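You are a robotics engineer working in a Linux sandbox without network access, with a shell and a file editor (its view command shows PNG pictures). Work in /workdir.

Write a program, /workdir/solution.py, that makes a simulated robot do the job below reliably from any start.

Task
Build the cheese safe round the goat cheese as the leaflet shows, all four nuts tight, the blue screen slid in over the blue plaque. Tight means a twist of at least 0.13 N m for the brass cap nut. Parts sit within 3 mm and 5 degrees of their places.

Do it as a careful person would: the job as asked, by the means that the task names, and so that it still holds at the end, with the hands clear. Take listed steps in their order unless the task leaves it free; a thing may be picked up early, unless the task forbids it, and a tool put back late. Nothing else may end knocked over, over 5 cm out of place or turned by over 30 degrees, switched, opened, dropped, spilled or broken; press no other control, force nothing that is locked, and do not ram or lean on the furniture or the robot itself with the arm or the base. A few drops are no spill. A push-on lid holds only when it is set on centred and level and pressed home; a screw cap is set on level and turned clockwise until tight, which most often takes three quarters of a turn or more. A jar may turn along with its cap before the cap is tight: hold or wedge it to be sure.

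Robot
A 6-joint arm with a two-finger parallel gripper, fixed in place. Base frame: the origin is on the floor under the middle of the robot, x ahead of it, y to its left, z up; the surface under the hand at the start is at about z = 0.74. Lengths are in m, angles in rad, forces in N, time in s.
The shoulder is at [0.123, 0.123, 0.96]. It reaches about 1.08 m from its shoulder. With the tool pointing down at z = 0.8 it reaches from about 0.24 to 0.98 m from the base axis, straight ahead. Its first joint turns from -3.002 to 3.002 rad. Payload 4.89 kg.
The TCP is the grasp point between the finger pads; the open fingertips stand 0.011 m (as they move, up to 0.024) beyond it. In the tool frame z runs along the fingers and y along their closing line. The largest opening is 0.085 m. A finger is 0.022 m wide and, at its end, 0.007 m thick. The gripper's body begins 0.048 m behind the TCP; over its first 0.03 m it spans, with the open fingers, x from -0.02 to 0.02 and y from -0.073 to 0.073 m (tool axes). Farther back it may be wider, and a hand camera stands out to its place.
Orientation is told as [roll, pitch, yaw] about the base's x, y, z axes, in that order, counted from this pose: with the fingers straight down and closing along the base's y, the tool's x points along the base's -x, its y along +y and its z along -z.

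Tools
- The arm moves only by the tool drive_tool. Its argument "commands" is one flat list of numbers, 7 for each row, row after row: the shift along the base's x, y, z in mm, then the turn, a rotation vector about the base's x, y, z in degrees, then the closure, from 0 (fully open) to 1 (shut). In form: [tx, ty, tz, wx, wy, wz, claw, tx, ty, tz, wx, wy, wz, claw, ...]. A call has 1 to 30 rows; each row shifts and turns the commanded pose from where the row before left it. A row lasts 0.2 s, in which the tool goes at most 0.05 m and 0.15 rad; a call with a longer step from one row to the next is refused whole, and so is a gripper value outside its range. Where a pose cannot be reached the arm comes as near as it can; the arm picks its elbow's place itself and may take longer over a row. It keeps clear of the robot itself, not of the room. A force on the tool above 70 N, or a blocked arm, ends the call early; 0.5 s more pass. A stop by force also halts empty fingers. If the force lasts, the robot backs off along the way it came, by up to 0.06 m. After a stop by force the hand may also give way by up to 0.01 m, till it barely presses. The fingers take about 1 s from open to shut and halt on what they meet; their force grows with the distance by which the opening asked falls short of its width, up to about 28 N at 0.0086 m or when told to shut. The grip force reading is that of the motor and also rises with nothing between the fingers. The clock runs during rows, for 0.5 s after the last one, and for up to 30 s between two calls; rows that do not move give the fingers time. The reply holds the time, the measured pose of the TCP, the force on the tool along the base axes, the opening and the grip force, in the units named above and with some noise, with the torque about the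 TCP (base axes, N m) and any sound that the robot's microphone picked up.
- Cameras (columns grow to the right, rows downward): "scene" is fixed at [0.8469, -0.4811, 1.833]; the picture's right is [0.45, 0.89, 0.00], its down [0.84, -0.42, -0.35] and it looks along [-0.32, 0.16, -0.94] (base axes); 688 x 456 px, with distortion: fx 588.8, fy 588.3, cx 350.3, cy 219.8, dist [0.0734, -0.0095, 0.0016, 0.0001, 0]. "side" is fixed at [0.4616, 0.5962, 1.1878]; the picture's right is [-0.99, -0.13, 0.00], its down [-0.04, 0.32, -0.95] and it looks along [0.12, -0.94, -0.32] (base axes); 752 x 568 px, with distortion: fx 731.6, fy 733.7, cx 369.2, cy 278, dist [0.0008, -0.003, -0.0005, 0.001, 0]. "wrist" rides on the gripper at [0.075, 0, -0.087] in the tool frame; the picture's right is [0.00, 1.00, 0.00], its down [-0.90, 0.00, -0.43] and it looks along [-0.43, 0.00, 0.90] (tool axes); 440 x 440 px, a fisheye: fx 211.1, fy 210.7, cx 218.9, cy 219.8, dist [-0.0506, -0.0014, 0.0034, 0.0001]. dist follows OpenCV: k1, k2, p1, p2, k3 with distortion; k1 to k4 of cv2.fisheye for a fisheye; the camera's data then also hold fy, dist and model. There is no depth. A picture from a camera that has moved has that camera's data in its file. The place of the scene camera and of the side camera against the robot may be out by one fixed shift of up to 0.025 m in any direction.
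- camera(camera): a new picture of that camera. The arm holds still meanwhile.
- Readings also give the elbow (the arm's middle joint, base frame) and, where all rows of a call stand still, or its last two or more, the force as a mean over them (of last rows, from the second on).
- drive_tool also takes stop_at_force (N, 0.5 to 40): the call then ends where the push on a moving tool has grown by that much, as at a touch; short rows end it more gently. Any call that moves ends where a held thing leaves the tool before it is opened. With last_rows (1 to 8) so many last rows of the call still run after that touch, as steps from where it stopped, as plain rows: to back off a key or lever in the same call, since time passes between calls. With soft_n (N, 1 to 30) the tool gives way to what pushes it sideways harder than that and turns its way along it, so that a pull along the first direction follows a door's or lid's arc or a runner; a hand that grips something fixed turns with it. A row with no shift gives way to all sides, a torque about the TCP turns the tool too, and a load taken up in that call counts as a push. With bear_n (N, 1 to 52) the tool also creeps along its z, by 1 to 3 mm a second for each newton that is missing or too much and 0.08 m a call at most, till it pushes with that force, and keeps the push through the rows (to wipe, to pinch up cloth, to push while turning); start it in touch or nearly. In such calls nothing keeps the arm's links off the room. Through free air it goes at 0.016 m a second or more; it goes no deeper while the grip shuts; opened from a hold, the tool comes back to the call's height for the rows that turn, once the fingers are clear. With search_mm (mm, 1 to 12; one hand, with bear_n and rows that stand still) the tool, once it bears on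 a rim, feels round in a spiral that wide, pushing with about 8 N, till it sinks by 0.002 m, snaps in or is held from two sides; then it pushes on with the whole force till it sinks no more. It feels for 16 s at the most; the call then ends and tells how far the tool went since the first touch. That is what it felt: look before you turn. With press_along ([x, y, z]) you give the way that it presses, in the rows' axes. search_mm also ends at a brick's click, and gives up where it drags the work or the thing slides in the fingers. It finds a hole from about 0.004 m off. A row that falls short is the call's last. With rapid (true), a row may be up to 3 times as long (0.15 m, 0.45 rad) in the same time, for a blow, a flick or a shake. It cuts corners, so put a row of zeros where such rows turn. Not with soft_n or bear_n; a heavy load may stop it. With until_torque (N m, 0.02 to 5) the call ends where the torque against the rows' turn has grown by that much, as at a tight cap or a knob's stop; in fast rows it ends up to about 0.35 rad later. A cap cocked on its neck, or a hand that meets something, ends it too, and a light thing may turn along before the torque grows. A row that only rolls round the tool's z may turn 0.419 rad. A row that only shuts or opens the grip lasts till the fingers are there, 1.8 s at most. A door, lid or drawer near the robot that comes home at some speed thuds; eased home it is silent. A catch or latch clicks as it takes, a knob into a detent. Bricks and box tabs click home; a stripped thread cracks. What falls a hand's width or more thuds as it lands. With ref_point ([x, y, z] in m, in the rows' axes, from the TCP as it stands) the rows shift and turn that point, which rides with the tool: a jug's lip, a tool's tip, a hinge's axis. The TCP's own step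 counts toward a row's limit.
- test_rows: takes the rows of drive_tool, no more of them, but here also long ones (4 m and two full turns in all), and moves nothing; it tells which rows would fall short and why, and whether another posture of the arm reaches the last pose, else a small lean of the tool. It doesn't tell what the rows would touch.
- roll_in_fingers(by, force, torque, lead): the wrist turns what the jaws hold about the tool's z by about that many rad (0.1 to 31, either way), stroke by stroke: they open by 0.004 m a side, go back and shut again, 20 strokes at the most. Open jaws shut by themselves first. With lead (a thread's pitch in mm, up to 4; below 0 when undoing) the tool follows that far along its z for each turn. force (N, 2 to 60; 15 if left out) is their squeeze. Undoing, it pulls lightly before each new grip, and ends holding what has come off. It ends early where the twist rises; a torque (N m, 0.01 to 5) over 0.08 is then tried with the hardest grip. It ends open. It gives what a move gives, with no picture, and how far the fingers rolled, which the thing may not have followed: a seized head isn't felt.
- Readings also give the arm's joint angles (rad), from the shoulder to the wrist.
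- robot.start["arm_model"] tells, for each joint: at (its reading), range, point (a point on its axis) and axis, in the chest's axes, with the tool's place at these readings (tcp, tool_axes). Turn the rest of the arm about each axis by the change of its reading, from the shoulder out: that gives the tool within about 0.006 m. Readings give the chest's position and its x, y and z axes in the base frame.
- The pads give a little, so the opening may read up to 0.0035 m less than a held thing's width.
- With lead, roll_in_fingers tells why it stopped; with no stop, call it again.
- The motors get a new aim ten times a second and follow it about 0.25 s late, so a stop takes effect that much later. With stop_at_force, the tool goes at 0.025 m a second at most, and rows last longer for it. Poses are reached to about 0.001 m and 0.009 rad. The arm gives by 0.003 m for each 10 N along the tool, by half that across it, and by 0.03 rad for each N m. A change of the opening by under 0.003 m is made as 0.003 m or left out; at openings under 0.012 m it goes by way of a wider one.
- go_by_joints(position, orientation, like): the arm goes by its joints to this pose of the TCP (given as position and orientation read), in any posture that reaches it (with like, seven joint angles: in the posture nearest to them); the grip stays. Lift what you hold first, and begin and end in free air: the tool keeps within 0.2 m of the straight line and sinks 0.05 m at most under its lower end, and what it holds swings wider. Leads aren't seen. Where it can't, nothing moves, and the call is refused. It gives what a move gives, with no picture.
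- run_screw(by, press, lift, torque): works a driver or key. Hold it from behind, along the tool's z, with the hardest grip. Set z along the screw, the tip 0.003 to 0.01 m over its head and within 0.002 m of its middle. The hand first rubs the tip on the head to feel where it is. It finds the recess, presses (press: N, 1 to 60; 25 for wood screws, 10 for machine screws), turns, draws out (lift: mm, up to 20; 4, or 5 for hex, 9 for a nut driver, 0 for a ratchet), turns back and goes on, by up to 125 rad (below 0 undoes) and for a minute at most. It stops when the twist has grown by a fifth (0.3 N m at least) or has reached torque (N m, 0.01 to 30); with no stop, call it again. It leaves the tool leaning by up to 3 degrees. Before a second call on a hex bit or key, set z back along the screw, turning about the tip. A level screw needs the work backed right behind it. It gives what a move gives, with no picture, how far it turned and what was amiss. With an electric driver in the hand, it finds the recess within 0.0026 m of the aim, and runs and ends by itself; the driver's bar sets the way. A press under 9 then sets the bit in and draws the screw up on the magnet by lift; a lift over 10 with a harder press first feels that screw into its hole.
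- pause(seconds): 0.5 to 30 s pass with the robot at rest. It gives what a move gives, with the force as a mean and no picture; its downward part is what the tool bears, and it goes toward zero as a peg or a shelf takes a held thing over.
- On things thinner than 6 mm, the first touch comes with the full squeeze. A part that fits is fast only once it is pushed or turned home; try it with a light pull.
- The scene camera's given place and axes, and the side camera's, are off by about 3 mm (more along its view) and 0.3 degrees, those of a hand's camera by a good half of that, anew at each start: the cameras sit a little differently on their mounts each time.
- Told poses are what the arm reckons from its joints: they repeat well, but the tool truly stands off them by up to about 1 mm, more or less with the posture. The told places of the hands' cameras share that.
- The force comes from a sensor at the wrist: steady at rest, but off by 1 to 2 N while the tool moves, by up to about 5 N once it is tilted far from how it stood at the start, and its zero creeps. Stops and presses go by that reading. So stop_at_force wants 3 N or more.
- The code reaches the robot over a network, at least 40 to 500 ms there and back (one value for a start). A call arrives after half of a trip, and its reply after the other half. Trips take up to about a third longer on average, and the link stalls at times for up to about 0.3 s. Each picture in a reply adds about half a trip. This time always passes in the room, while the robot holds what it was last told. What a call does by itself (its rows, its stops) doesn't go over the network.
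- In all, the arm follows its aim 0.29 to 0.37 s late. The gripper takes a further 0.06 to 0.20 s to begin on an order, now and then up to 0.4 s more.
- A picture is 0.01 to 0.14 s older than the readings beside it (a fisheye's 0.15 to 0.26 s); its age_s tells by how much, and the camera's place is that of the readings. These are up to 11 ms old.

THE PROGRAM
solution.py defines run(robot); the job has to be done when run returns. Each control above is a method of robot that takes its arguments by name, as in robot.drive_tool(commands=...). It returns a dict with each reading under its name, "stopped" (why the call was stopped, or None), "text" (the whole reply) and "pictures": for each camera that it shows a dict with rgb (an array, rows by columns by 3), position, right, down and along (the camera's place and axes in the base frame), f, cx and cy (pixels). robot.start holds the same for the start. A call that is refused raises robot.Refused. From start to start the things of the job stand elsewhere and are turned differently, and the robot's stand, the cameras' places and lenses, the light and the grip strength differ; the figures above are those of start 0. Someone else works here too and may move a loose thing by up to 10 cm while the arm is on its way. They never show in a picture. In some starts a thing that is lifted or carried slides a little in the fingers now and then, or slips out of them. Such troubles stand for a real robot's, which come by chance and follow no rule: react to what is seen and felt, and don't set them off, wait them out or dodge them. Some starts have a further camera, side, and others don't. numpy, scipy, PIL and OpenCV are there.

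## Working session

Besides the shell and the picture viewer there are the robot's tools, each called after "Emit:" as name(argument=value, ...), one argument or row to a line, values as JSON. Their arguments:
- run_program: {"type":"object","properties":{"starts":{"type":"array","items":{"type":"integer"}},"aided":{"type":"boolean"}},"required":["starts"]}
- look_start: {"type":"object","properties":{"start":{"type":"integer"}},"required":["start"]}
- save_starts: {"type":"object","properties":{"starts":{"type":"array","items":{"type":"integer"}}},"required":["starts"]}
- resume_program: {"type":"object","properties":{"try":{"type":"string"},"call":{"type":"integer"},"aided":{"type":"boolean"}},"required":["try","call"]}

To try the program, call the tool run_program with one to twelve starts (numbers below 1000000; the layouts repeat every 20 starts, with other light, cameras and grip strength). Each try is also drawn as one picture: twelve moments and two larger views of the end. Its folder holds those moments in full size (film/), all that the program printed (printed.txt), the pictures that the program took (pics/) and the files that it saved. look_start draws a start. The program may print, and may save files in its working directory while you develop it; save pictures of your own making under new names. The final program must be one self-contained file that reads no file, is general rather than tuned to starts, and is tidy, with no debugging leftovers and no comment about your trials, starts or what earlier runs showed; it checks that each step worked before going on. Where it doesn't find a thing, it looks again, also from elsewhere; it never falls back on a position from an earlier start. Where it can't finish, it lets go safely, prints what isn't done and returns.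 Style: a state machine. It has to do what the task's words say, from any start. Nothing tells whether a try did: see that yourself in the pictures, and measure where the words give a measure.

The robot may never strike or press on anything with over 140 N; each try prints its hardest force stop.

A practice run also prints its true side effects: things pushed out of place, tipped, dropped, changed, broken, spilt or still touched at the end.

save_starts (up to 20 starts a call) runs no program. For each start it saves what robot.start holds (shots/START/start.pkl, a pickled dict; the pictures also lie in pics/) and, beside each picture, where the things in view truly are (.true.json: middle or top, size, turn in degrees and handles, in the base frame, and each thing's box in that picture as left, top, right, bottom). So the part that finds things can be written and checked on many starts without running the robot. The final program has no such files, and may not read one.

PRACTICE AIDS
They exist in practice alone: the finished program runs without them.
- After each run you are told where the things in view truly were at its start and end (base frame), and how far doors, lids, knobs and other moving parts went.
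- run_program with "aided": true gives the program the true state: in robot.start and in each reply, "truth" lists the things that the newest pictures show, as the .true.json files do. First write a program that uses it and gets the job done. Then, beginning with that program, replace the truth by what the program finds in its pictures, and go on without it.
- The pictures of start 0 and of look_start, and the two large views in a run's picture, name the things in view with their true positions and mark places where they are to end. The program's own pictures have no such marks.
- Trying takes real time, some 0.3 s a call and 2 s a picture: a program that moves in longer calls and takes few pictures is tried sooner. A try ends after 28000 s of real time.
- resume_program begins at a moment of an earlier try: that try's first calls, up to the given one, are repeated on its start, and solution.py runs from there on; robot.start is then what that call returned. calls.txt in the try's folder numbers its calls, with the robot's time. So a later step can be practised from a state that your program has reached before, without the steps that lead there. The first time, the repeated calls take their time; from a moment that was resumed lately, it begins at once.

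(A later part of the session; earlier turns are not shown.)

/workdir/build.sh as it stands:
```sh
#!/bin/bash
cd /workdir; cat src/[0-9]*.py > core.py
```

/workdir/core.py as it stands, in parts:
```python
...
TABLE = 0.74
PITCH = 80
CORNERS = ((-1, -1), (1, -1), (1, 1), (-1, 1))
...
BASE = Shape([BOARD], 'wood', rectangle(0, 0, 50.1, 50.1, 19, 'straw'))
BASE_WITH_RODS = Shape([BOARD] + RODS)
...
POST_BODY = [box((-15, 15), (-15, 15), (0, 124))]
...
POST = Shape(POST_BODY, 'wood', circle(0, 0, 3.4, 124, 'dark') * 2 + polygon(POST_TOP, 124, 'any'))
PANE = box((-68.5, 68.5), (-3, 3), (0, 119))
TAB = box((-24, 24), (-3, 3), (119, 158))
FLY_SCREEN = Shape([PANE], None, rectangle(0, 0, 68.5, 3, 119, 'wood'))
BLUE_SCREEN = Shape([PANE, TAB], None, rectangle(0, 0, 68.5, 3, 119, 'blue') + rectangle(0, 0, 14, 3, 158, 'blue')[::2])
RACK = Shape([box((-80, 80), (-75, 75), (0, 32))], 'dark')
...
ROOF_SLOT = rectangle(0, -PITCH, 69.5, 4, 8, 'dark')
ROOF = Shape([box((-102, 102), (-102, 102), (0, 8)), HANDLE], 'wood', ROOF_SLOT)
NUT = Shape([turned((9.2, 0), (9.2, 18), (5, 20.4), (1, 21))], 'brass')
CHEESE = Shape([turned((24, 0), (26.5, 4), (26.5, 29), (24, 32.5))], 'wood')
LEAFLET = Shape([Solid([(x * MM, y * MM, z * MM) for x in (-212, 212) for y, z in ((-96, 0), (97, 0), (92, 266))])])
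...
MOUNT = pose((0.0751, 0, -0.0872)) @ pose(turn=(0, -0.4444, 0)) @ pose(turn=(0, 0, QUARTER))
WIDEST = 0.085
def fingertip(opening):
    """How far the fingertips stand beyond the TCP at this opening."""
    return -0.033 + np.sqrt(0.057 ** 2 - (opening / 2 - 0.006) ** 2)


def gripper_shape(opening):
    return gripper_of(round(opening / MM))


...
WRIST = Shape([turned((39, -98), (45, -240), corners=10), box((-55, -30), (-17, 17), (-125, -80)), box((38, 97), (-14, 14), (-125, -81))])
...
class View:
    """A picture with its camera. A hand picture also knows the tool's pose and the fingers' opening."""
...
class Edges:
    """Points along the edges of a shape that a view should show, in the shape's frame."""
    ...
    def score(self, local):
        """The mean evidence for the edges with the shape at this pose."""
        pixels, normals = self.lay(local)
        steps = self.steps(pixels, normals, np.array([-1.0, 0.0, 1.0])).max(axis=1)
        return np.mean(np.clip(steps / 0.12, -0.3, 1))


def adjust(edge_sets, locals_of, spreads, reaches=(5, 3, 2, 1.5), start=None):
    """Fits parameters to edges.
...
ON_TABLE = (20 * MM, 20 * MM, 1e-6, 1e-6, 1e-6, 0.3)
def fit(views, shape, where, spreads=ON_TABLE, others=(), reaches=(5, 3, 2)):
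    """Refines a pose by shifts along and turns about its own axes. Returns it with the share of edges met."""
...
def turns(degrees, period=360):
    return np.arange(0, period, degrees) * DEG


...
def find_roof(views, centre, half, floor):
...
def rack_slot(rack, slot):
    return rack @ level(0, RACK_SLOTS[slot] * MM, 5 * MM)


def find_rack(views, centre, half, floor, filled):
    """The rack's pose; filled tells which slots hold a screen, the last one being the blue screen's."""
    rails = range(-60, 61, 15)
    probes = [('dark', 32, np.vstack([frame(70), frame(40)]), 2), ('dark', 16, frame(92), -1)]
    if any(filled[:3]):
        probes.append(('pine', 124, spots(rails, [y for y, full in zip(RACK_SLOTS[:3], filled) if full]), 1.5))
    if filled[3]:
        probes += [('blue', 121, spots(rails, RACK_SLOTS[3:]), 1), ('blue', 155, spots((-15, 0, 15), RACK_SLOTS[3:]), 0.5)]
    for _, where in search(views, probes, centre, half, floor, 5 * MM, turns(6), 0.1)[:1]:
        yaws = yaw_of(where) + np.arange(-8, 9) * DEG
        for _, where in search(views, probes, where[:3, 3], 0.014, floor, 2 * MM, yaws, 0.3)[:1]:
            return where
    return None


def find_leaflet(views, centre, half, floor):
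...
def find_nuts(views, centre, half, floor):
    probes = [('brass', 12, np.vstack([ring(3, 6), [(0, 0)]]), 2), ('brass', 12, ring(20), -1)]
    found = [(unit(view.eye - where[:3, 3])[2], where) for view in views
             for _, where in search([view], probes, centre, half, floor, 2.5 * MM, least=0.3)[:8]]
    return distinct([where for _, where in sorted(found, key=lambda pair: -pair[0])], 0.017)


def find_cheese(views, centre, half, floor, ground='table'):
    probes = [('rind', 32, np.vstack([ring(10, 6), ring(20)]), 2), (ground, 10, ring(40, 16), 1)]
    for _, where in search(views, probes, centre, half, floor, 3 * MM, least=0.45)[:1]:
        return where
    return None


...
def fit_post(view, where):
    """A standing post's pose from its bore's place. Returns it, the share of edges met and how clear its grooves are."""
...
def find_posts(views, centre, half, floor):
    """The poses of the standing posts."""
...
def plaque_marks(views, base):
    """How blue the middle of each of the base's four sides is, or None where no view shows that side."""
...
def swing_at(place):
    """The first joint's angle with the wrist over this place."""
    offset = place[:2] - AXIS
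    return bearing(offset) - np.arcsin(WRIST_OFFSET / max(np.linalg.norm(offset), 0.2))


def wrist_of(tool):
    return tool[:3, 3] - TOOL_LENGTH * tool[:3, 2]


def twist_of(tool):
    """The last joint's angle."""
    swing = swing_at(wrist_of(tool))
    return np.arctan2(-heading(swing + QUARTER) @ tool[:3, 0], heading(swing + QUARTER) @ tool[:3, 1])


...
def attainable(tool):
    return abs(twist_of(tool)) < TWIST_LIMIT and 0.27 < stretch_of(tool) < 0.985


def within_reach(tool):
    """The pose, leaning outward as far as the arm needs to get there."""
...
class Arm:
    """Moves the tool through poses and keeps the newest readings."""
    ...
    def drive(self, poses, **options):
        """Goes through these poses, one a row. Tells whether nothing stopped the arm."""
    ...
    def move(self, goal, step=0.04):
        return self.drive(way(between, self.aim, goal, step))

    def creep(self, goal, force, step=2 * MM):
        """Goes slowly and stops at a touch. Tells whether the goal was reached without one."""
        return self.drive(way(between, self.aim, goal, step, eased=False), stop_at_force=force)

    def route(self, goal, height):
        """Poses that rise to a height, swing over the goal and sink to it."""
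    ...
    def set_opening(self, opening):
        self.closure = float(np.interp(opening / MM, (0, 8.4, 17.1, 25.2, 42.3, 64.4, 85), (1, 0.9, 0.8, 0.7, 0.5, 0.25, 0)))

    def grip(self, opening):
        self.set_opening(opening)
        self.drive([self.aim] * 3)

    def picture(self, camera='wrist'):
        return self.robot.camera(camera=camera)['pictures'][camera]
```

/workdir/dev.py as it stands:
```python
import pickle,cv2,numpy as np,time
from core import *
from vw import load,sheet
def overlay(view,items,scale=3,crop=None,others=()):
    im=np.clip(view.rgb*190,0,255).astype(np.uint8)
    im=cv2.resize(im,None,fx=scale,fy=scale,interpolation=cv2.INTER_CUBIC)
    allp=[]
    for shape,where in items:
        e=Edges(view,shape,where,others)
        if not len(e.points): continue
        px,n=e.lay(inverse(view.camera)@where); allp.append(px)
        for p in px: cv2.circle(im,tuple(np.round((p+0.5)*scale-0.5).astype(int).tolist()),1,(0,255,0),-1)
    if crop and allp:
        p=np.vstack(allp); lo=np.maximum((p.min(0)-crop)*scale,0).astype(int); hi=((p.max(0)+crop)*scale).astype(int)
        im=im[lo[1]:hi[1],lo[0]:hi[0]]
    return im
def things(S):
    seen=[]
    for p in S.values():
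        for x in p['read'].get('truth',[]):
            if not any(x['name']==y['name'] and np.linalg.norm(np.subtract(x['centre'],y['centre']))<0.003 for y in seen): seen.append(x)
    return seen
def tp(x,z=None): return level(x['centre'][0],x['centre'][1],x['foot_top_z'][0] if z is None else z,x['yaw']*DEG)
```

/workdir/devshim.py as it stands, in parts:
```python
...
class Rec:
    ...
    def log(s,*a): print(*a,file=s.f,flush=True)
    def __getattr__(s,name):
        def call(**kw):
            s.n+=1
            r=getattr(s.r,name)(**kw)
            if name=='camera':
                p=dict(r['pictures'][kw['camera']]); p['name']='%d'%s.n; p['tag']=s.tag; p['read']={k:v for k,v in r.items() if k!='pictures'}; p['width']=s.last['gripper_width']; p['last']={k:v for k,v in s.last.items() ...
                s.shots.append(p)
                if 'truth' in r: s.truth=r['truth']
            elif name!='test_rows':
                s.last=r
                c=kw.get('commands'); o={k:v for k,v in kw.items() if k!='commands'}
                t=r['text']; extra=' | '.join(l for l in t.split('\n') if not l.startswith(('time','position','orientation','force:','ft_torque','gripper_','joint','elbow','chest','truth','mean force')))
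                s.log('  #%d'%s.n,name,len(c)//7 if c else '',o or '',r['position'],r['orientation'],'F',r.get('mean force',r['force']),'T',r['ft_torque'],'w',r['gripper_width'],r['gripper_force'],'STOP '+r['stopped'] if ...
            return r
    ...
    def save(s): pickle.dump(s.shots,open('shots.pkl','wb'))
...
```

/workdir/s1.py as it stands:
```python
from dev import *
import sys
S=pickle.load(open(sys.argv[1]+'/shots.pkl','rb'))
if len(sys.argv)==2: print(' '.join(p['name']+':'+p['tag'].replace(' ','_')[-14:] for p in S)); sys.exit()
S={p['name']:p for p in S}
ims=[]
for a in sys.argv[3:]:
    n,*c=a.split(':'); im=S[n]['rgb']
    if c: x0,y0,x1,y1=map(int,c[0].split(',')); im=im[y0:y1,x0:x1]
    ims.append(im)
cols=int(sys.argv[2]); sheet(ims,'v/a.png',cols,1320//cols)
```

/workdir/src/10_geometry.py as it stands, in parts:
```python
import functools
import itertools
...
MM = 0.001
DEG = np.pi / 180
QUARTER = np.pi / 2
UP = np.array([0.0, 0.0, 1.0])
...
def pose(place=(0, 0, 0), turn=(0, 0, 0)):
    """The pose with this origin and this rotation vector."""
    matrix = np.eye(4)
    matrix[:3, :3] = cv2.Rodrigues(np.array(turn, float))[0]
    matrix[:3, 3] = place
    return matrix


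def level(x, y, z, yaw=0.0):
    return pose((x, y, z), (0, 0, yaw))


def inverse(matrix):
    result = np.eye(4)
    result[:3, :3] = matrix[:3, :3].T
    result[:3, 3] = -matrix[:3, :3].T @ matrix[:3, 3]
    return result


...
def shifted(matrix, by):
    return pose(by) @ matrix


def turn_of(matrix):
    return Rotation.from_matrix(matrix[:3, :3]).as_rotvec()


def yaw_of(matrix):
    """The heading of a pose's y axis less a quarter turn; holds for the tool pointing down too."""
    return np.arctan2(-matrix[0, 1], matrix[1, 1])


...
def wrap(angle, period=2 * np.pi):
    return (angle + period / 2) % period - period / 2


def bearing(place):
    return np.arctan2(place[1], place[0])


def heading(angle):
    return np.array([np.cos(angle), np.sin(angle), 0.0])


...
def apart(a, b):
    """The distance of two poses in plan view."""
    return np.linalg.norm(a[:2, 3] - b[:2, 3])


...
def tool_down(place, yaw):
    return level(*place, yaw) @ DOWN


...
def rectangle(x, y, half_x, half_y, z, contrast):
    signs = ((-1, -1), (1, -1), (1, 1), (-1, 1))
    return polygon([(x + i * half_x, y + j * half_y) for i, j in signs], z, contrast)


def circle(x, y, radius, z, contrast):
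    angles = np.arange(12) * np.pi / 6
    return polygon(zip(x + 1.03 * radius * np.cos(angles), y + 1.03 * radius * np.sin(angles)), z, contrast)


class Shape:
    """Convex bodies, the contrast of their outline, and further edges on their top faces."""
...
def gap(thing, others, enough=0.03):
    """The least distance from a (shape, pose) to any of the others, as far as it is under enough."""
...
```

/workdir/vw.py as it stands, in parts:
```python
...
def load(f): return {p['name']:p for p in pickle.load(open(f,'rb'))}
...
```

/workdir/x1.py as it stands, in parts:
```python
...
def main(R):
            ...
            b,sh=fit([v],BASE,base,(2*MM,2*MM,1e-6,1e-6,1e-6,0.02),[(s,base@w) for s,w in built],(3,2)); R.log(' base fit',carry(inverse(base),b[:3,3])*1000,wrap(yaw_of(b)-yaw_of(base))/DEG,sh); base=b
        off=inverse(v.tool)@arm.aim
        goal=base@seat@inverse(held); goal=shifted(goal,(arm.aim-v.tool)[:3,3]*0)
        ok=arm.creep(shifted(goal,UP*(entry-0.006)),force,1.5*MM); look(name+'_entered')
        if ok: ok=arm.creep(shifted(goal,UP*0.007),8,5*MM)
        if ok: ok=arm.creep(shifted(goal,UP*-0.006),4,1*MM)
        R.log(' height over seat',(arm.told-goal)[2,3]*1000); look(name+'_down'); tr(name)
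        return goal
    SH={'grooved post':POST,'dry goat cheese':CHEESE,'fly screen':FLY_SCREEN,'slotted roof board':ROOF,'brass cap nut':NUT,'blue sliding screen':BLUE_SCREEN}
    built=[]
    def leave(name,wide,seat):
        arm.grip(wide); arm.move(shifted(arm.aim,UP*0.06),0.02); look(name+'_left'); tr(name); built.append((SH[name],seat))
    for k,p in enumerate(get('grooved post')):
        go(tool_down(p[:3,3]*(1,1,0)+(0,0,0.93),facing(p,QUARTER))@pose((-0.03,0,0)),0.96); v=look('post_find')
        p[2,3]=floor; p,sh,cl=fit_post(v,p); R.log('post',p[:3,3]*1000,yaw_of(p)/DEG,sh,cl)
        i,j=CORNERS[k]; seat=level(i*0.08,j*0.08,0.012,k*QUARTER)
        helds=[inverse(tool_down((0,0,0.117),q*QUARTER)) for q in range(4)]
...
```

```bash
cd /workdir && python3 - <<'E'
p='src/50_arm.py'; s=open(p).read()
s=s.replace('''    swing = swing_at(wrist_of(tool))
    return np.arctan2(-heading(swing + QUARTER) @ tool[:3, 0], heading(swing + QUARTER) @ tool[:3, 1])''','''    side = heading(swing_at(wrist_of(tool)) + QUARTER)
    return np.arctan2(side @ tool[:3, 0], side @ tool[:3, 1])''')
open(p,'w').write(s)
p='src/30_vision.py'; s=open(p).read()
s+='''

def calibrate(pictures, base):
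    """The hand camera's pose on the tool and the base's pose, from pictures of it with the hand turned different ways."""
    def poses_of(values):
        return MOUNT @ pose(values[:3], values[3:6]), base @ level(*values[6:])

    spreads = [2 * MM] * 3 + [0.003] * 3 + [0.02, 0.02, 1.5 * MM, 0.2]
    values = np.zeros(len(spreads))
    for reaches in ((6, 4, 3), (2, 1.5, 1.5)):
        mount, where = poses_of(values)
        views = [View(picture, WIDEST, mount) for picture in pictures]
        values, share = adjust([Edges(view, BASE, where) for view in views],
                               lambda trial: [inverse(view.tool @ poses_of(trial)[0]) @ poses_of(trial)[1] for view in views],
                               spreads, reaches, values)
    return *poses_of(values), share


def fit_held(view, shape, held):
    """A held thing's pose in the tool's frame, given where it last was. Returns it with the share of edges met."""
    def slid(x, y, z, pitch):
        return pose((x, y, z), (0, pitch, 0)) @ held

    local = inverse(view.camera) @ view.tool
    edges = Edges(view, shape, view.tool @ held)
    if len(edges.points) < 6:
        return held, 0.0
    trials = [(0, 0, z * MM, 0) for z in np.arange(-4, 24.1, 1)]
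    values = max(trials, key=lambda trial: edges.score(local @ slid(*trial)) - 2 * abs(trial[2]))
    held = slid(*values)
    edges = Edges(view, shape, view.tool @ held)
    values, share = adjust([edges], lambda trial: [local @ slid(*trial)], (0.4 * MM, 0.2 * MM, 1 * MM, 0.004), (2, 1.5, 1.5))
    return slid(*values), share
'''
open(p,'w').write(s)
E
cat > src/60_kinds.py <<'E'


# ---------------------------------------------------------------- the kinds of parts

LEANS = (0, -12, 12, -24, 24)
ROUND = tuple(turns(15))


class Part:
    """A kind of part: how it is found, held and put in. Lengths are in mm."""

    symmetry = (0.0,)  # turns that leave it looking the same
    squeeze = 0        # the opening asked while it is held
    offsets = (0,)     # places along its x at which it may be gripped
    sides = (0.0,)     # turns of the hand about it

    def holds(self):
        """Pairs of a cost and the tool's pose in the part's frame, cheapest first."""
        pad = fingertip(self.width * MM) - self.bite / 2 * MM
        options = [(abs(lean) / 6 + abs(x) / 15,
                    tool_down((x * MM, 0, (self.tips + self.bite / 2 + abs(lean) / 8) * MM), side)
                    @ pose(turn=(0, lean * DEG, 0)) @ pose((0, 0, -pad)))
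                   for lean, x, side in itertools.product(LEANS, self.offsets, self.sides)]
        return sorted(options, key=lambda option: option[0])

    def refine(self, view, where, others):
        """Its exact pose from a close view, or None if it is not there."""
        spreads = ON_TABLE[:5] + (1e-6 if self.symmetry is ROUND else 0.1,)
        where, share = fit([view], self.shape, where, spreads, others, (4, 3, 2))
        return where if share > 0.55 else None


class Post(Part):
    name, shape = 'post', POST
    seen_held = Shape(POST_BODY, 'any', POST.marks)
    width, wide, tips, bite = 30, 48, 91, 33
    sides = tuple(turns(90))
    entry = 140
    seats = [level(i * PITCH * MM, j * PITCH * MM, 14 * MM, k * QUARTER) for k, (i, j) in enumerate(CORNERS)]

    def find(self, views, centre, half, floor):
        return find_posts(views, centre, half, floor)

    def refine(self, view, where, others):
        where, share, clarity = fit_post(view, where)
        return where if share > 0.6 else None


class Cheese(Part):
    name, shape = 'cheese', CHEESE
    seen_held = Shape(CHEESE.solids, 'blue')
    width, wide, tips, bite = 53, 80, 6, 22
    symmetry, squeeze = ROUND, 49.5
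    entry = 0
    seats = [level(0, 0, 18 * MM)]

    def find(self, views, centre, half, floor):
        return [where for where in [find_cheese(views, centre, half, floor)] if where is not None]

    def refine(self, view, where, others):
        return find_cheese([view], where[:3, 3], 0.02, where[2, 3])


class FlyScreen(Part):
    name, shape = 'fly screen', FLY_SCREEN
    seen_held = Shape([PANE], 'any', rectangle(0, 0, 68.5, 3, 119, 'any'))
    width, wide, tips, bite = 6, 19, 95, 24
    symmetry, offsets = (0.0, np.pi), (-12, -44)
    entry = 120
    seats = [level(0, 0, 0, k * QUARTER) @ level(0, -PITCH * MM, 18 * MM) for k in (1, 2, 3)]

    def find(self, views, centre, half, floor):
        return []

    def refine(self, view, where, others):
        where, share = fit([view], self.shape, where, (3 * MM, 3 * MM, 1e-6, 1e-6, 1e-6, 0.03), others, (3, 2))
        return where if share > 0.7 else None


class Roof(Part):
    name, shape = 'roof', ROOF
    seen_held = Shape(ROOF.solids[:1], 'any', ROOF_SLOT + [edge for i, j in CORNERS for edge in circle(i * PITCH, j * PITCH, 3.5, 8, 'dark')])
    width, wide, tips, bite = 18, 45, 12, 22
    sides = (0.0, np.pi)
    entry = 16
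    seats = [level(0, 0, 138 * MM)]

    def find(self, views, centre, half, floor):
        return [where for where in [find_roof(views, centre, half, floor)] if where is not None]


class Nut(Part):
    name, shape = 'nut', NUT
    seen_held = NUT
    width, wide, tips, bite = 18, 36, 3.5, 14
    symmetry = ROUND
    entry = 8
    seats = [level(i * PITCH * MM, j * PITCH * MM, 146 * MM) for i, j in CORNERS]

    def find(self, views, centre, half, floor):
        return find_nuts(views, centre, half, floor)


class BlueScreen(FlyScreen):
    name, shape = 'blue screen', BLUE_SCREEN
    seen_held = Shape([PANE, TAB], 'blue', BLUE_SCREEN.marks)
    tips, bite = 133, 25
    offsets = (-8,)
    entry = 128
    seats = [level(0, -PITCH * MM, 18 * MM)]


POSTS, CHEESES, FLY_SCREENS, ROOFS, NUTS, BLUE_SCREENS = ORDER = Post(), Cheese(), FlyScreen(), Roof(), Nut(), BlueScreen()
E
cat > src/70_job.py <<'E'


# ---------------------------------------------------------------- the job

State = enum.Enum('State', 'FIND_BASE CALIBRATE SURVEY FIND_PLAQUE CHOOSE LOCATE GRASP CARRY ALIGN INSERT FASTEN RELEASE GIVE_UP END')

HEADROOM = 0.2
NUDGES = [(0, 0, 0), (0, 0, 0), (0, 1, 0), (0, -1, 0), (1, 0, 0), (-1, 0, 0), (0, 0, 1), (0, 0, -1), (1, 1, 0), (-1, -1, 0), (1, -1, 0), (-1, 1, 0)]


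class Job:
    """The state machine. Each state is a method that returns the next state."""

    def __init__(self, robot):
        self.arm = Arm(robot)
        self.mount, self.white, self.floor = MOUNT, None, TABLE
        self.base = self.rack = self.leaflet = None
        self.loose = {part: [] for part in ORDER}
        self.fitted = {part: {} for part in ORDER}
        self.part = self.where = self.held = self.seat = self.slot = None
        self.attempts = 0

    def run(self):
        state = State.FIND_BASE
        while state is not State.END:
            state = self.step(state)

    def step(self, state):
        return getattr(self, state.name.lower())()

    # ------------------------------------------------ what is known

    def safe(self):
        """The base and the parts put on it, as (shape, pose) pairs."""
        return [(BASE_WITH_RODS, self.base)] + [(part.shape, self.base @ seat) for part in ORDER for seat in self.fitted[part].values()]

    def things(self):
        """Everything on the table but the part that is being fetched."""
        furniture = [(shape, where) for shape, where in ((RACK, self.rack), (LEAFLET, self.leaflet)) if where is not None]
        return self.safe() + furniture + [(part.shape, where) for part in ORDER for where in self.loose[part]]

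    def open_seats(self, part):
        return [slot for slot in range(len(part.seats)) if slot not in self.fitted[part]]

    # ------------------------------------------------ moving and looking

    def look(self):
        view = View(self.arm.picture(), self.arm.opening, self.mount, self.white)
        self.white = view.white
        return view

    def travel(self, goal):
        """Goes to a pose over the top of everything that stands on the table."""
        below = 0.025 if self.held is None else carry(self.held, self.part.shape.points)[:, 2].max()
        return self.arm.drive(self.arm.route(goal, self.floor + HEADROOM + below))

    def look_down(self, place, height, yaw=None):
        """A picture from over a place, with the tool at this height over the table."""
        yaw = bearing(place) if yaw is None else yaw
        self.travel(tool_down((place[0], place[1], self.floor + height), yaw))
        return self.look()

    def effort(self, tool, opening, things):
        """How awkward it is to bring the hand straight down to a pose; infinite if that cannot be done."""
        hand = gripper_shape(opening * MM)
        if not attainable(tool) or carry(tool, np.vstack([hand.points, WRIST.points]))[:, 2].min() < self.floor + 1.5 * MM:
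            return np.inf
        room = min(gap((shape, shifted(tool, UP * rise)), things, 0.015) for shape in (hand, WRIST) for rise in (0, 0.03, 0.07))
        return np.inf if room < 2.5 * MM else (0.015 - room) / (3 * MM) + abs(twist_of(tool)) / 3

    def plan(self):
        """The cheapest way to take the part and put it in: its pose as it is taken, the hold, the slot and the seat."""
        part, things = self.part, self.things()
        others = [(shape, where) for shape, where in things if shape is not BASE_WITH_RODS or part is not POSTS]
        best = (np.inf,)
        for cost, hold in part.holds():
            if cost >= best[0]:
                break
            turned_poses = [self.where @ level(0, 0, 0, turn) for turn in part.symmetry]
            pick, where = min(((self.effort(where @ hold, part.wide, things), where) for where in turned_poses), key=lambda pair: pair[0])
            if cost + pick >= best[0]:
                continue
            for slot, turn in itertools.product(self.open_seats(part), part.symmetry):
                seat = part.seats[slot] @ level(0, 0, 0, turn)
                total = cost + pick + self.effort(self.base @ seat @ hold, part.width + 10, others)
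                if total < best[0]:
                    best = (total, where, hold, slot, seat)
        return best[1:]

    def refit_base(self, view, others=()):
        hiding = self.safe()[1:] + list(others)
        base, share = fit([view], BASE, self.base, (3 * MM, 3 * MM, 0.5 * MM, 1e-6, 1e-6, 0.03), hiding, (4, 3, 2))
        if share > 0.6:
            self.base = base
        return share > 0.6

    # ------------------------------------------------ states

    def find_base(self):
        place = self.arm.aim[:3, 3]
        stations = [place] + [0.6 * heading(angle) for angle in (-0.6, 0.1, -1.2, 0.7)]
        for station in stations:
            self.travel(tool_down((*station[:2], self.floor + 0.38), bearing(station)))
            self.base = find_base([self.look()], station, 0.6, self.floor)
            if self.base is not None:
                return State.CALIBRATE
        return State.GIVE_UP

    def calibrate(self):
        centre = self.base[:3, 3]
        self.travel(tool_down(centre + UP * 0.32, bearing(centre)))
        pictures = [self.arm.picture()]
        self.base = find_base([View(pictures[0], WIDEST)], centre, 0.15, self.floor)
        if self.base is None:
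            return State.FIND_BASE
        for twist in (135, 45, -45, -135):
            self.arm.drive(self.arm.route(tool_down(centre + UP * 0.19, swing_at(centre) - twist * DEG), 0))
            pictures.append(self.arm.picture())
        mount, base, share = calibrate(pictures, self.base)
        if share < 0.8:
            return State.FIND_BASE
        self.mount, self.base, self.floor = mount, base, base[2, 3]
        return State.SURVEY

    def survey(self):
        centre = self.base[:3, 3]
        radius = np.clip(np.linalg.norm(centre[:2]) + 0.1, 0.55, 0.72)
        views = [self.look_down(radius * heading(bearing(centre) + turn), 0.38) for turn in (0.55, 0, -0.55)]
        self.leaflet = find_leaflet(views, centre + 0.3 * heading(bearing(centre)), 0.35, self.floor)
        self.rack = find_rack(views, centre, 0.6, self.floor, [True] * 4)
        for part in ORDER:
            self.loose[part] = part.find(views, centre, 0.65, self.floor)
        self.loose[FLY_SCREENS] = [rack_slot(self.rack, slot) for slot in range(3)]
        self.loose[BLUE_SCREENS] = [rack_slot(self.rack, 3)]
        return State.FIND_PLAQUE

    def find_plaque(self):
        views = []
        sides = sorted(range(4), key=lambda k: np.cos(yaw_of(self.base) + (k - 1) * QUARTER - bearing(self.base[:3, 3])))
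        for k in sides:
            side = self.base @ level(0, 0, 0, k * QUARTER)
            place = carry(side, (0, -0.15, 0))
            twist = np.clip(wrap(swing_at(place) - yaw_of(side) - QUARTER), -2.6, 2.6)
            views.append(self.look_down(place, 0.225, swing_at(place) - twist))
            marks = [mark or 0 for mark in plaque_marks(views, self.base)]
            if max(marks) > 0.3:
                self.base = self.base @ level(0, 0, 0, np.argmax(marks) * QUARTER)
                return State.CHOOSE
        return State.GIVE_UP

    def choose(self):
        self.part = next((part for part in ORDER if self.open_seats(part)), None)
        if self.part is None:
            return State.END
        if not self.loose[self.part]:
            return State.GIVE_UP
        self.where = self.loose[self.part].pop(0)
        return State.LOCATE

    def locate(self):
        part, place = self.part, self.where[:3, 3]
        view = self.look_down(place + 0.03 * heading(bearing(place)), 0.225)
        if isinstance(part, FlyScreen):
            found = [self.where]
        else:
            found = part.find([view], place, 0.13, self.floor)
        if not found:
            return State.CHOOSE
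        self.where = part.refine(view, min(found, key=lambda where: apart(where, self.where)), [])
        return State.CHOOSE if self.where is None else State.GRASP

    def grasp(self):
        part, arm = self.part, self.arm
        plan = self.plan()
        if not plan:
            return State.GIVE_UP
        where, hold, self.slot, self.seat = plan
        arm.set_opening(part.wide * MM)
        self.travel(shifted(where @ hold, UP * (part.bite + 20) * MM))
        view = self.look()
        exact = part.refine(view, where, [])
        if exact is None:
            return State.LOCATE
        if part.symmetry is ROUND:
            exact = level(*exact[:3, 3], yaw_of(where))
        arm.creep(exact @ hold, 6, 5 * MM)
        arm.grip(part.squeeze * MM)
        view = self.look()
        held = inverse(view.tool) @ exact
        change = held @ hold
        self.held = pose((change[0, 3], 0, change[2, 3]), (0, turn_of(change)[1], 0)) @ inverse(hold)
        self.held, share = fit_held(view, part.seen_held, self.held)
        return State.CARRY

    def carry(self):
        arm = self.arm
        arm.move(within_reach(shifted(arm.aim, UP * 0.035)), 0.012)
        self.look()
        if not self.travel(self.tool_at(self.part.entry + 25)):
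            return State.GIVE_UP
        self.attempts = 0
        return State.ALIGN

    def tool_at(self, height, nudge=(0, 0, 0)):
        """The tool's pose that has the held part this many mm over its seat."""
        return self.base @ self.seat @ level(nudge[0] * MM, nudge[1] * MM, height * MM, nudge[2] * 0.5 * DEG) @ inverse(self.held)

    def measure(self):
        """Looks at the held part and at the safe. Returns the part's pose from its seat."""
        view = self.look()
        self.held, share = fit_held(view, self.part.seen_held, self.held)
        self.refit_base(view, [(self.part.shape, view.tool @ self.held)])
        self.lag = (view.tool - self.arm.aim)[:3, 3]
        return inverse(self.base @ self.seat) @ view.tool @ self.held

    def align(self):
        self.measure()
        self.arm.move(self.tool_at(self.part.entry + 4), 0.01)
        self.measure()
        return State.INSERT

    def insert(self):
        arm, part = self.arm, self.part
        for nudge in NUDGES:
            def at(height):
                return shifted(self.tool_at(height, nudge), -self.lag)
            height = (inverse(self.base @ self.seat) @ arm.aim @ self.held)[2, 3] / MM
            arm.move(at(height))
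            marks = [(part.entry - 17, 0.8), (8, 4), (-5, 0.8)]
            for mark, step in marks:
                if -5 <= mark < height and not arm.creep(at(mark), 4, step * MM):
                    break
            off = self.measure()
            if off[2, 3] < (2 if part is not NUTS else 7) * MM:
                return State.FASTEN if part is NUTS else State.RELEASE
            arm.move(shifted(arm.aim, UP * 3 * MM))
        return State.GIVE_UP

    def fasten(self):
        return State.END

    def release(self):
        arm, part = self.arm, self.part
        arm.grip((part.width + 12) * MM)
        self.held = None
        self.fitted[part][self.slot] = self.seat
        arm.move(shifted(arm.aim, UP * 0.04), 0.015)
        self.refit_base(self.look_down(self.base[:3, 3] + 0.03 * heading(yaw_of(arm.aim)), 0.25, yaw_of(arm.aim)))
        return State.CHOOSE

    def give_up(self):
        print('Not done')
        return State.END


def run(robot):
    Job(robot).run()
E
sed -i 's/^import functools/import enum\nimport functools/' src/10_geometry.py
cat > devjob.py <<'E'
TRUE={'post':'grooved post','cheese':'dry goat cheese','fly screen':'fly screen','roof':'slotted roof board','nut':'brass cap nut','blue screen':'blue sliding screen'}
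def six(m): return '(%.1f %.1f %.1f | %.1f %.1f %.1f)'%(*(m[:3,3]*1000),*(turn_of(m)*1000))
class DevJob(Job):
    def step(s,state):
        R=s.arm.robot; R.tag=state.name+':'+(s.part.name if s.part else '')
        R.log('==',R.tag,'call',R.n,'t %.0f'%s.arm.reading['time'])
        s.dump(state)
        return super().step(state)
    def dump(s,state):
        d={k:v for k,v in s.__dict__.items() if k not in('arm','part','loose','fitted')}
        d['_']=(state.name,ORDER.index(s.part) if s.part else None,[s.loose[p] for p in ORDER],[s.fitted[p] for p in ORDER],s.arm.aim,s.arm.closure)
        s.arm.robot.states.setdefault(s.arm.robot.n,pickle.dumps(d))
    def restore(s,b):
        d=pickle.loads(b); state,part,loose,fitted,s.arm.aim,s.arm.closure=d.pop('_'); s.__dict__.update(d)
        s.part=None if part is None else ORDER[part]; s.loose=dict(zip(ORDER,loose)); s.fitted=dict(zip(ORDER,fitted)); return State[state]
    def look(s):
        v=super().look(); R=s.arm.robot; s.v=None
        R.shots[-1].update(mount=s.mount,white=s.white,base=s.base,held=s.held,where=s.where,seat=s.seat,aim=s.arm.aim,part=s.part and s.part.name,floor=s.floor,fitted=[dict(s.fitted[p]) for p in ORDER])
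        s.tool=v.tool
        return v
    def true_part(s,near):
        c=[x for x in s.arm.robot.truth if x['name']==TRUE[s.part.name]]
        return min(c,key=lambda x:np.linalg.norm(np.subtract(x['centre'],near))) if c else None
    def measure(s):
        R=s.arm.robot; h0,b0=s.held,s.base
        off=super().measure()
        c=carry(s.tool@s.held,s.part.shape.middle); x=s.true_part(c)
        R.log('   measure #%d off'%R.n,six(off),'slid',six(s.held@inverse(h0)),'base',six(inverse(b0)@s.base),'true-est',None if x is None else (s.tool[:3,:3].T@(x['centre']-c)*1000,x['tilt']))
        return off
def run(robot):
    R=Rec(robot); R.states={}
    job=DevJob(R); state=State.FIND_BASE
    if RESUME:
        R.n=RESUME[1]; state=job.restore(pickle.load(open('/workdir/runs/%s/states.pkl'%RESUME[0],'rb'))[R.n])
    try:
        while state is not State.END: state=job.step(state)
    finally:
        R.save(); pickle.dump(R.states,open('states.pkl','wb'))
E
cat > mk.sh <<'E'
#!/bin/bash
cd /workdir; ./build.sh; (cat core.py devshim.py; echo "RESUME=${1:-None}"; cat devjob.py $2) > solution.py; python3 -m py_compile solution.py
E
python3 - <<'E'
p='/workdir/devshim.py'; s=open(p).read()
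a=s.index("                t=r['text']"); b=s.index("            return r\n")
s=s[:a]+'''                extra=' | '.join(l for l in r['text'].split('\\n') if not l.startswith(('time','position','orientation','force:','ft_torque','gripper_','joint','elbow','chest','truth','mean force')))
                extra=extra.replace("the force on the tool changed by as much as was asked; the commanded pose now lies on the row's line, as far along as the tool got",'touch')
                s.log('  #%d'%s.n,name[:5],len(c)//7 if c else '',*o.values(),'z %.1f'%(r['position'][2]*1000),'F',r.get('mean force',r['force']),'w %.1f'%(r['gripper_width']*1000),r['gripper_force'],extra[:500])
'''+s[b:]
open(p,'w').write(s)
E
./mk.sh
```

```text
(no output)
```

Emit:
run_program(
  starts=[0,1],
  aided=true,
)

```text
start 0: the program ran to its end; ended at 293 s after 167 calls; force stops 0; side effects: cs post0 is still touched; picture: runs/007_start0/film.png
truly, at the start (base frame, m): cheese safe base middle [0.534, -0.334, 0.817], turned -126.0 degrees; grooved post middle [0.751, -0.394, 0.802], turned 8.0 degrees; grooved post middle [0.63, -0.18, 0.802], turned -70.0 degrees; grooved post middle [0.849, -0.318, 0.802], turned -121.0 degrees; grooved post middle [0.698, -0.185, 0.802], turned 131.0 degrees; fly screen middle [0.765, -0.085, 0.805], turned -33.0 degrees; fly screen middle [0.785, -0.053, 0.805], turned -33.0 degrees; fly screen middle [0.806, -0.021, 0.805], turned -33.0 degrees; blue sliding screen middle [0.827, 0.011, 0.824], turned -33.0 degrees; slotted roof board middle [0.38, -0.537, 0.758], turned -136.0 degrees; dry goat cheese middle [0.417, -0.797, 0.756], turned 143.0 degrees; brass cap nut middle [0.264, -0.693, 0.751], turned -140.0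 degrees; brass cap nut middle [0.719, -0.459, 0.751], turned 135.0 degrees; brass cap nut middle [0.179, -0.54, 0.751], turned 160.0 degrees; brass cap nut middle [0.604, -0.558, 0.751], turned -9.0 degrees; screen holder middle [0.796, -0.037, 0.756], turned -123.0 degrees
truly, at the end (base frame, m): cheese safe base middle [0.533, -0.334, 0.817], turned -126.0 degrees; grooved post middle [0.554, -0.448, 0.959], turned 53.0 degrees; grooved post middle [0.516, -0.222, 0.816], turned -127.0 degrees; grooved post middle [0.421, -0.351, 0.816], turned -36.0 degrees; grooved post middle [0.646, -0.317, 0.816], turned 143.0 degrees; fly screen middle [0.765, -0.085, 0.805], turned -33.0 degrees; fly screen middle [0.785, -0.053, 0.805], turned -33.0 degrees; fly screen middle [0.806, -0.021, 0.805], turned -33.0 degrees; blue sliding screen middle [0.827, 0.011, 0.824], turned -33.0 degrees; slotted roof board middle [0.38, -0.537, 0.758], turned -136.0 degrees; dry goat cheese middle [0.417, -0.797, 0.756], turned 143.0 degrees; brass cap nut middle [0.264, -0.693, 0.751], turned -140.0 degrees; brass cap nut middle [0.719, -0.459, 0.751], turned 135.0 degrees; brass cap nut middle [0.179, -0.54, 0.751], turned 160.0 degrees; brass cap nut middle [0.604, -0.558, 0.751], turned -9.0 degrees; leaflet middle [0.714, -0.679, 0.873], turned -132.0 degrees
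Not done

start 1: the program ran to its end; ended at 57 s after 27 calls; force stops 0; side effects: none; picture: runs/007_start1/film.png
truly, at the start (base frame, m): cheese safe base middle [0.349, -0.443, 0.817], turned 46.0 degrees; grooved post middle [0.51, -0.504, 0.802], turned 166.0 degrees; grooved post middle [0.552, -0.371, 0.802], turned -170.0 degrees; grooved post middle [0.464, -0.355, 0.802], turned -139.0 degrees; grooved post middle [0.528, -0.427, 0.802], turned -55.0 degrees; fly screen middle [0.664, -0.262, 0.805], turned -38.0 degrees; fly screen middle [0.687, -0.232, 0.805], turned -38.0 degrees; fly screen middle [0.711, -0.202, 0.805], turned -38.0 degrees; blue sliding screen middle [0.734, -0.172, 0.824], turned -38.0 degrees; slotted roof board middle [0.212, -0.676, 0.758], turned -140.0 degrees; dry goat cheese middle [0.101, -0.803, 0.756], turned 118.0 degrees; brass cap nut middle [0.452, -0.566, 0.751], turned -47.0 degrees; brass cap nut middle [0.481, -0.593, 0.751], turned -178.0 degrees; brass cap nut middle [0.378, -0.858, 0.751], turned -69.0 degrees; brass cap nut middle [0.048, -0.635, 0.751], turned 114.0 degrees; screen holder middle [0.699, -0.217, 0.756], turned -128.0 degrees
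truly, at the end (base frame, m): cheese safe base middle [0.349, -0.443, 0.817], turned 46.0 degrees; grooved post middle [0.51, -0.504, 0.802], turned 166.0 degrees; grooved post middle [0.552, -0.371, 0.802], turned -170.0 degrees; grooved post middle [0.464, -0.355, 0.802], turned -139.0 degrees; grooved post middle [0.528, -0.427, 0.802], turned -55.0 degrees; fly screen middle [0.664, -0.262, 0.805], turned -38.0 degrees; fly screen middle [0.687, -0.232, 0.805], turned -38.0 degrees; fly screen middle [0.711, -0.202, 0.805], turned -38.0 degrees; blue sliding screen middle [0.734, -0.172, 0.824], turned -38.0 degrees; slotted roof board middle [0.212, -0.676, 0.758], turned -140.0 degrees; dry goat cheese middle [0.101, -0.803, 0.756], turned 118.0 degrees; brass cap nut middle [0.452, -0.566, 0.751], turned -47.0 degrees; brass cap nut middle [0.481, -0.593, 0.751], turned -178.0 degrees; brass cap nut middle [0.378, -0.858, 0.751], turned -69.0 degrees; brass cap nut middle [0.048, -0.635, 0.751], turned 114.0 degrees; leaflet middle [0.63, -0.717, 0.873], turned -141.0 degrees
Not done
```

```bash
cd /workdir && sed -n '/GRASP/,$p' runs/007_start0/log.txt | cut -c1-190 | grep -v 'F \[.*\] w [0-9.]* [0-9.]* *$' | head -70; python3 s1.py runs/007_start1; python3 s1.py runs/007_start1 4 21 23 25 27
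```

```text
== GRASP:post call 22 t 46
== CARRY:post call 27 t 56
== ALIGN:post call 30 t 63
   measure #31 off (0.3 0.1 164.5 | -2.0 3.0 6.0) slid (-0.1 0.1 0.2 | -0.0 -0.5 -0.0) base (0.0 0.5 -0.2 | -0.0 0.0 -1.4) true-est (array([ 1.17, -0.76, -0.29]), 0)
   measure #33 off (-0.0 0.5 143.4 | -2.0 3.3 -3.5) slid (-0.0 0.0 0.1 | -0.0 -0.2 -0.0) base (0.0 0.4 -0.1 | 0.0 0.0 1.0) true-est (array([ 1.01, -0.42,  0.55]), 0)
== INSERT:post call 33 t 66
  #37 drive 17 4 z 871.8 F [-1.0, -0.9, 1.5] w 30.0 27.9 stopped in row 7: touch
   measure #38 off (-1.2 0.6 4.3 | 1.1 3.3 -4.8) slid (0.1 0.0 -0.1 | 0.0 -2.9 0.0) base (0.0 -0.2 -0.0 | 0.0 -0.0 1.5) true-est (array([ 1.19, -0.68,  0.45]), 0)
  #41 drive 16 4 z 872.0 F [-1.3, -0.8, 0.8] w 30.0 27.4 stopped in row 8: touch
   measure #42 off (-0.2 0.1 4.4 | 2.2 3.1 -4.9) slid (-0.0 -0.0 0.0 | 0.0 -1.4 0.0) base (0.3 -0.1 0.0 | 0.0 -0.0 0.0) true-est (array([ 2.14, -0.52,  0.62]), 0)
  #45 drive 16 4 z 868.0 F [-0.6, 0.2, 1.2] w 30.0 27.7 stopped in row 12: touch
   measure #46 off (-0.5 0.8 0.5 | 3.1 2.7 -4.8) slid (0.1 -0.0 -0.1 | 0.0 -0.3 0.0) base (-0.1 0.1 0.0 | 0.0 -0.0 -0.0) true-est (array([ 1.4 , -1.13,  0.73]), 0)
== RELEASE:post call 46 t 93
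== CHOOSE:post call 50 t 101
== LOCATE:post call 50 t 101
== GRASP:post call 52 t 104
== CARRY:post call 57 t 114
== ALIGN:post call 60 t 121
   measure #61 off (-1.4 0.4 164.6 | 0.5 -4.4 2.9) slid (-0.4 0.0 0.4 | -0.0 1.7 0.0) base (0.1 -0.7 -0.2 | -0.0 -0.0 -0.2) true-est (array([ 1.83, -0.77, -0.13]), 0)
   measure #63 off (-0.8 0.5 143.5 | 0.3 -4.6 2.7) slid (-0.2 -0.0 0.2 | 0.0 0.3 0.0) base (-0.1 0.0 -0.1 | 0.0 0.0 0.1) true-est (array([ 1.22, -0.69, -0.4 ]), 0)
== INSERT:post call 63 t 123
  #65 drive 27 4 z 996.0 F [-1.1, -0.7, 2.2] w 30.0 27.9 stopped in row 25: touch
   measure #66 off (0.8 -0.2 127.0 | 0.2 -6.0 2.6) slid (-0.2 -0.0 0.1 | -0.0 1.6 0.0) base (-0.1 0.1 0.1 | 0.0 -0.0 -0.0) true-est (array([ 1.28, -1.23,  0.28]), 0)
  #69 drive 9 4 z 995.9 F [-1.0, -0.5, 0.5] w 30.0 27.9 stopped in row 8: touch
   measure #70 off (0.8 -0.2 126.8 | 0.2 -7.1 2.5) slid (-0.1 -0.0 0.1 | 0.0 1.1 0.0) base (0.1 -0.1 0.1 | 0.0 -0.0 0.1) true-est (array([ 1.23, -1.15,  0.19]), 0)
  #74 drive 29 4 z 881.1 F [-1.0, 0.1, -0.6] w 30.0 27.8 stopped in row 29: touch
   measure #75 off (-0.6 0.8 12.2 | -1.0 1.0 1.1) slid (0.1 0.1 -0.1 | 0.0 0.2 0.0) base (-0.1 -0.3 -0.1 | -0.0 -0.0 1.7) true-est (array([ 1.76, -0.4 , -0.63]), 1)
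  #79 drive 17 4 z 868.9 F [-1.6, -0.5, 0.4] w 30.0 28.0 stopped in row 15: touch
   measure #80 off (-0.6 -0.7 -0.3 | -1.0 1.7 0.6) slid (-0.1 0.0 0.0 | 0.0 -0.7 0.0) base (-0.0 -0.1 0.1 | 0.0 -0.0 0.3) true-est (array([ 2.11, -1.08,  0.02]), 0)
== RELEASE:post call 80 t 156
== CHOOSE:post call 84 t 163
== LOCATE:post call 84 t 163
== GRASP:post call 86 t 167
== CARRY:post call 91 t 178
== ALIGN:post call 94 t 186
   measure #95 off (-0.7 0.6 164.6 | 5.1 3.9 0.3) slid (-0.0 0.1 0.0 | 0.0 1.1 0.0) base (-0.2 0.1 -0.1 | -0.0 -0.0 2.7) true-est (array([ 0.68, -0.64, -0.2 ]), 0)
   measure #97 off (-0.4 0.5 143.7 | 4.9 4.5 -0.9) slid (-0.1 -0.0 -0.0 | 0.0 0.7 0.0) base (-0.2 0.1 -0.1 | -0.0 -0.0 0.7) true-est (array([ 1.15, -0.74,  0.82]), 0)
== INSERT:post call 97 t 189
  #101 drive 17 4 z 867.9 F [-1.5, 0.0, 1.1] w 30.0 27.4 stopped in row 11: touch
   measure #102 off (-0.3 0.1 0.4 | 5.3 5.1 2.4) slid (0.2 0.0 -0.1 | 0.0 0.3 0.0) base (-0.1 -0.4 0.2 | 0.0 0.0 -3.4) true-est (array([ 0.69, -0.64,  0.67]), 0)
== RELEASE:post call 102 t 207
== CHOOSE:post call 106 t 214
== LOCATE:post call 106 t 214
== GRASP:post call 108 t 218
== CARRY:post call 113 t 228
== ALIGN:post call 116 t 235
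   measure #117 off (0.5 0.3 149.1 | 2.3 -5.7 -2.9) slid (0.3 0.0 17.4 | 0.0 2.7 -0.0) base (0.4 0.1 0.2 | 0.0 0.0 2.5) true-est (array([-6.25,  1.7 ,  8.47]), 3)
   measure #119 off (0.4 -1.0 149.3 | 0.9 -6.2 0.1) slid (0.2 0.0 -0.2 | -0.0 0.8 -0.0) base (-0.4 -0.3 -0.0 | 0.0 0.0 -2.8) true-est (array([-5.61,  1.59,  9.7 ]), 3)
== INSERT:post call 119 t 237
  #121 drive 27 4 z 1019.4 F [-0.8, -0.3, 1.5] w 30.0 27.5 stopped in row 19: touch
   measure #122 off (0.9 -1.0 137.0 | -3.4 -4.3 0.9) slid (-0.1 0.0 -3.1 | 0.0 -1.2 0.0) base (0.2 0.2 0.1 | -0.0 0.0 1.7) true-est (array([-5.4 , -0.24, -2.48]), 2)
  #125 drive 22 4 z 1019.5 F [-0.8, -0.6, 0.6] w 30.0 27.7 stopped in row 8: touch
   measure #126 off (0.7 0.9 129.6 | -4.0 -3.2 2.3) slid (0.0 0.0 7.3 | -0.0 -0.4 -0.0) base (0.1 0.2 -0.1 | 0.0 0.0 -1.4) true-est (array([-5.13, -0.26, -9.97]), 1)
  #129 drive 13 4 z 1019.4 F [-0.7, -0.3, 0.7] w 30.0 28.2 stopped in row 9: touch
   measure #130 off (-0.1 -0.4 129.6 | -4.4 -3.0 2.9) slid (0.0 -0.0 -0.0 | -0.0 -0.2 -0.0) base (-0.0 0.0 -0.0 | 0.0 0.0 -0.6) true-est (array([ -5.82,  -0.55, -10.03]), 1)
  #133 drive 13 4 z 1019.4 F [-1.3, -0.1, 0.7] w 30.0 27.7 stopped in row 9: touch
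   measure #134 off (-0.1 0.2 113.6 | 4.9 -1.8 1.6) slid (0.2 -0.0 16.0 | -0.0 0.6 0.0) base (0.1 0.1 0.2 | 0.0 0.0 1.3) true-est (array([ -5.59,  -0.66, -25.83]), 2)
  #137 drive 28 4 z 1019.4 F [-0.7, -0.3, 1.0] w 30.0 27.5 stopped in row 3: touch
   measure #138 off (1.7 0.1 113.4 | 4.5 -2.0 2.7) slid (0.0 -0.1 0.1 | -0.0 -0.2 -0.0) base (-0.1 -0.2 0.0 | 0.0 0.0 -0.9) true-est (array([ -5.47,  -0.2 , -26.06]), 2)
  #141 drive 28 4 z 1019.4 F [-0.1, 0.1, 0.4] w 30.0 27.9 stopped in row 3: touch
   measure #142 off (-0.9 1.0 113.7 | 4.4 -1.9 0.9) slid (0.1 -0.1 -0.3 | 0.0 0.0 0.0) base (0.1 -0.3 -0.1 | -0.0 0.0 1.4) true-est (array([ -6.11,  -0.53, -25.85]), 2)
  #145 drive 28 4 z 1019.4 F [-0.7, -0.4, 0.5] w 30.0 27.8 stopped in row 3: touch
   measure #146 off (0.2 1.0 113.6 | 4.9 -2.1 10.8) slid (0.0 -0.1 0.1 | -0.0 0.1 0.0) base (-0.2 0.1 0.0 | 0.0 0.0 -0.9) true-est (array([ -5.43,  -1.02, -25.97]), 2)
  #149 drive 28 4 z 1019.3 F [-0.7, 0.0, 1.1] w 30.0 27.5 stopped in row 3: touch
   measure #150 off (0.5 0.9 114.2 | 4.8 -1.9 -5.0) slid (0.0 -0.0 -0.6 | -0.0 0.2 -0.0) base (-0.1 0.4 0.0 | 0.0 0.0 -2.0) true-est (array([ -5.94,  -0.53, -25.29]), 2)
  #153 drive 28 4 z 1019.0 F [-0.7, -0.5, 1.5] w 30.0 27.8 stopped in row 3: touch
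   measure #154 off (1.4 0.9 113.9 | 5.4 -1.9 2.4) slid (0.0 -0.1 0.2 | -0.0 0.0 0.0) base (0.4 -0.5 -0.1 | 0.0 0.0 2.0) true-est (array([ -5.64,  -0.45, -25.74]), 2)
  #157 drive 28 4 z 1019.1 F [-0.2, -0.7, 0.9] w 30.0 27.3 stopped in row 3: touch
   measure #158 off (-1.5 1.0 115.2 | 5.3 -2.0 0.4) slid (0.1 -0.1 -1.4 | 0.0 0.4 -0.0) base (-0.1 0.4 0.1 | 0.0 0.0 1.8) true-est (array([ -5.64,   0.04, -24.31]), 2)
  #161 drive 28 4 z 1018.9 F [-0.7, 0.3, 1.1] w 30.0 27.7 stopped in row 3: touch
2:FIND_BASE: 4:CALIBRATE: 6:CALIBRATE: 8:CALIBRATE: 10:CALIBRATE: 12:CALIBRATE: 14:SURVEY: 16:SURVEY: 18:SURVEY: 20:FIND_PLAQUE: 22:FIND_PLAQUE: 24:FIND_PLAQUE: 27:FIND_PLAQUE:Traceback (most recent call last):
  File "/workdir/s1.py", line 8, in <module>
    n,*c=a.split(':'); im=S[n]['rgb']
                          ~^^^
KeyError: '21'
```

View /workdir/v/a.png

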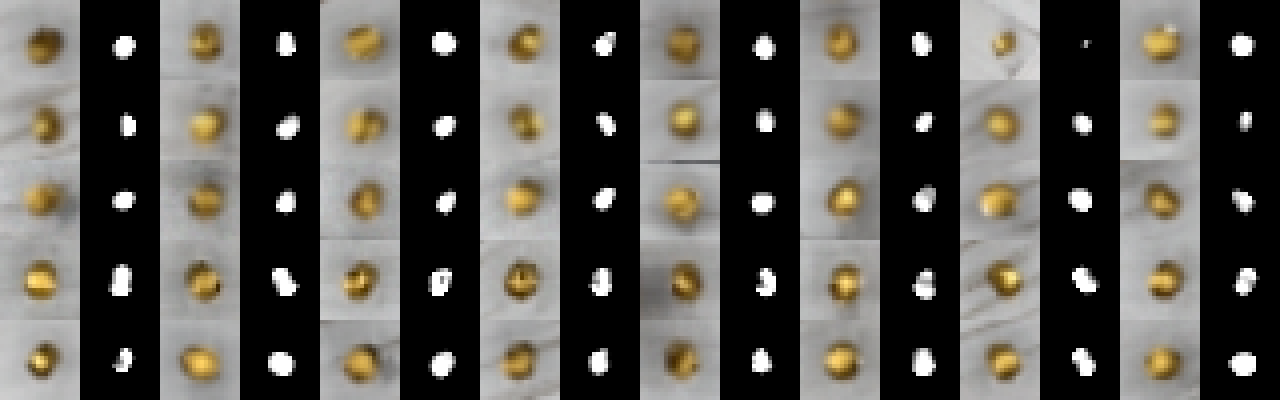

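```bash
cd /workdir && python3 s1.py runs/007_start1 4 20 22 24 27; cp v/a.png v/b.png; python3 s1.py runs/007_start0 4 113:150,130,290,330 115:150,130,290,330 117:150,130,290,330 122:150,130,290,330 31:150,130,290,330 61:150,130,290,330 95:150,130,290,330 38:150,130,290,330; python3 -c "
import cv2,numpy as np
cv2.imwrite('v/a.png',np.vstack([cv2.imread('v/b.png'),cv2.imread('v/a.png')]))"; sed -n '/GRASP:post call 108/,/INSERT/p' runs/007_start0/log.txt | cut -c1-150
```

```text
== GRASP:post call 108 t 218
  #109 drive 16 z 907.2 F [-0.8, -0.4, 0.9] w 48.4 0.0 
  #111 drive 11 6 z 854.2 F [-0.6, 0.4, 0.6] w 48.4 0.1 
  #112 drive 3 z 854.3 F [-0.43, 0.16, 0.72] w 30.0 27.6 
== CARRY:post call 113 t 228
  #114 drive 6 z 889.6 F [-0.1, -0.5, -0.2] w 30.0 27.8 
  #116 drive 17 z 1034.9 F [-0.8, 0.0, 4.2] w 30.0 27.9 
== ALIGN:post call 116 t 235
   measure #117 off (0.5 0.3 149.1 | 2.3 -5.7 -2.9) slid (0.3 0.0 17.4 | 0.0 2.7 -0.0) base (0.4 0.1 0.2 | 0.0 0.0 2.5) true-est (array([-6.25,  1.7 ,
  #118 drive 1 z 1034.7 F [-1.0, 1.0, 10.7] w 30.5 27.7 
   measure #119 off (0.4 -1.0 149.3 | 0.9 -6.2 0.1) slid (0.2 0.0 -0.2 | -0.0 0.8 -0.0) base (-0.4 -0.3 -0.0 | 0.0 0.0 -2.8) true-est (array([-5.61,  
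== INSERT:post call 119 t 237
```

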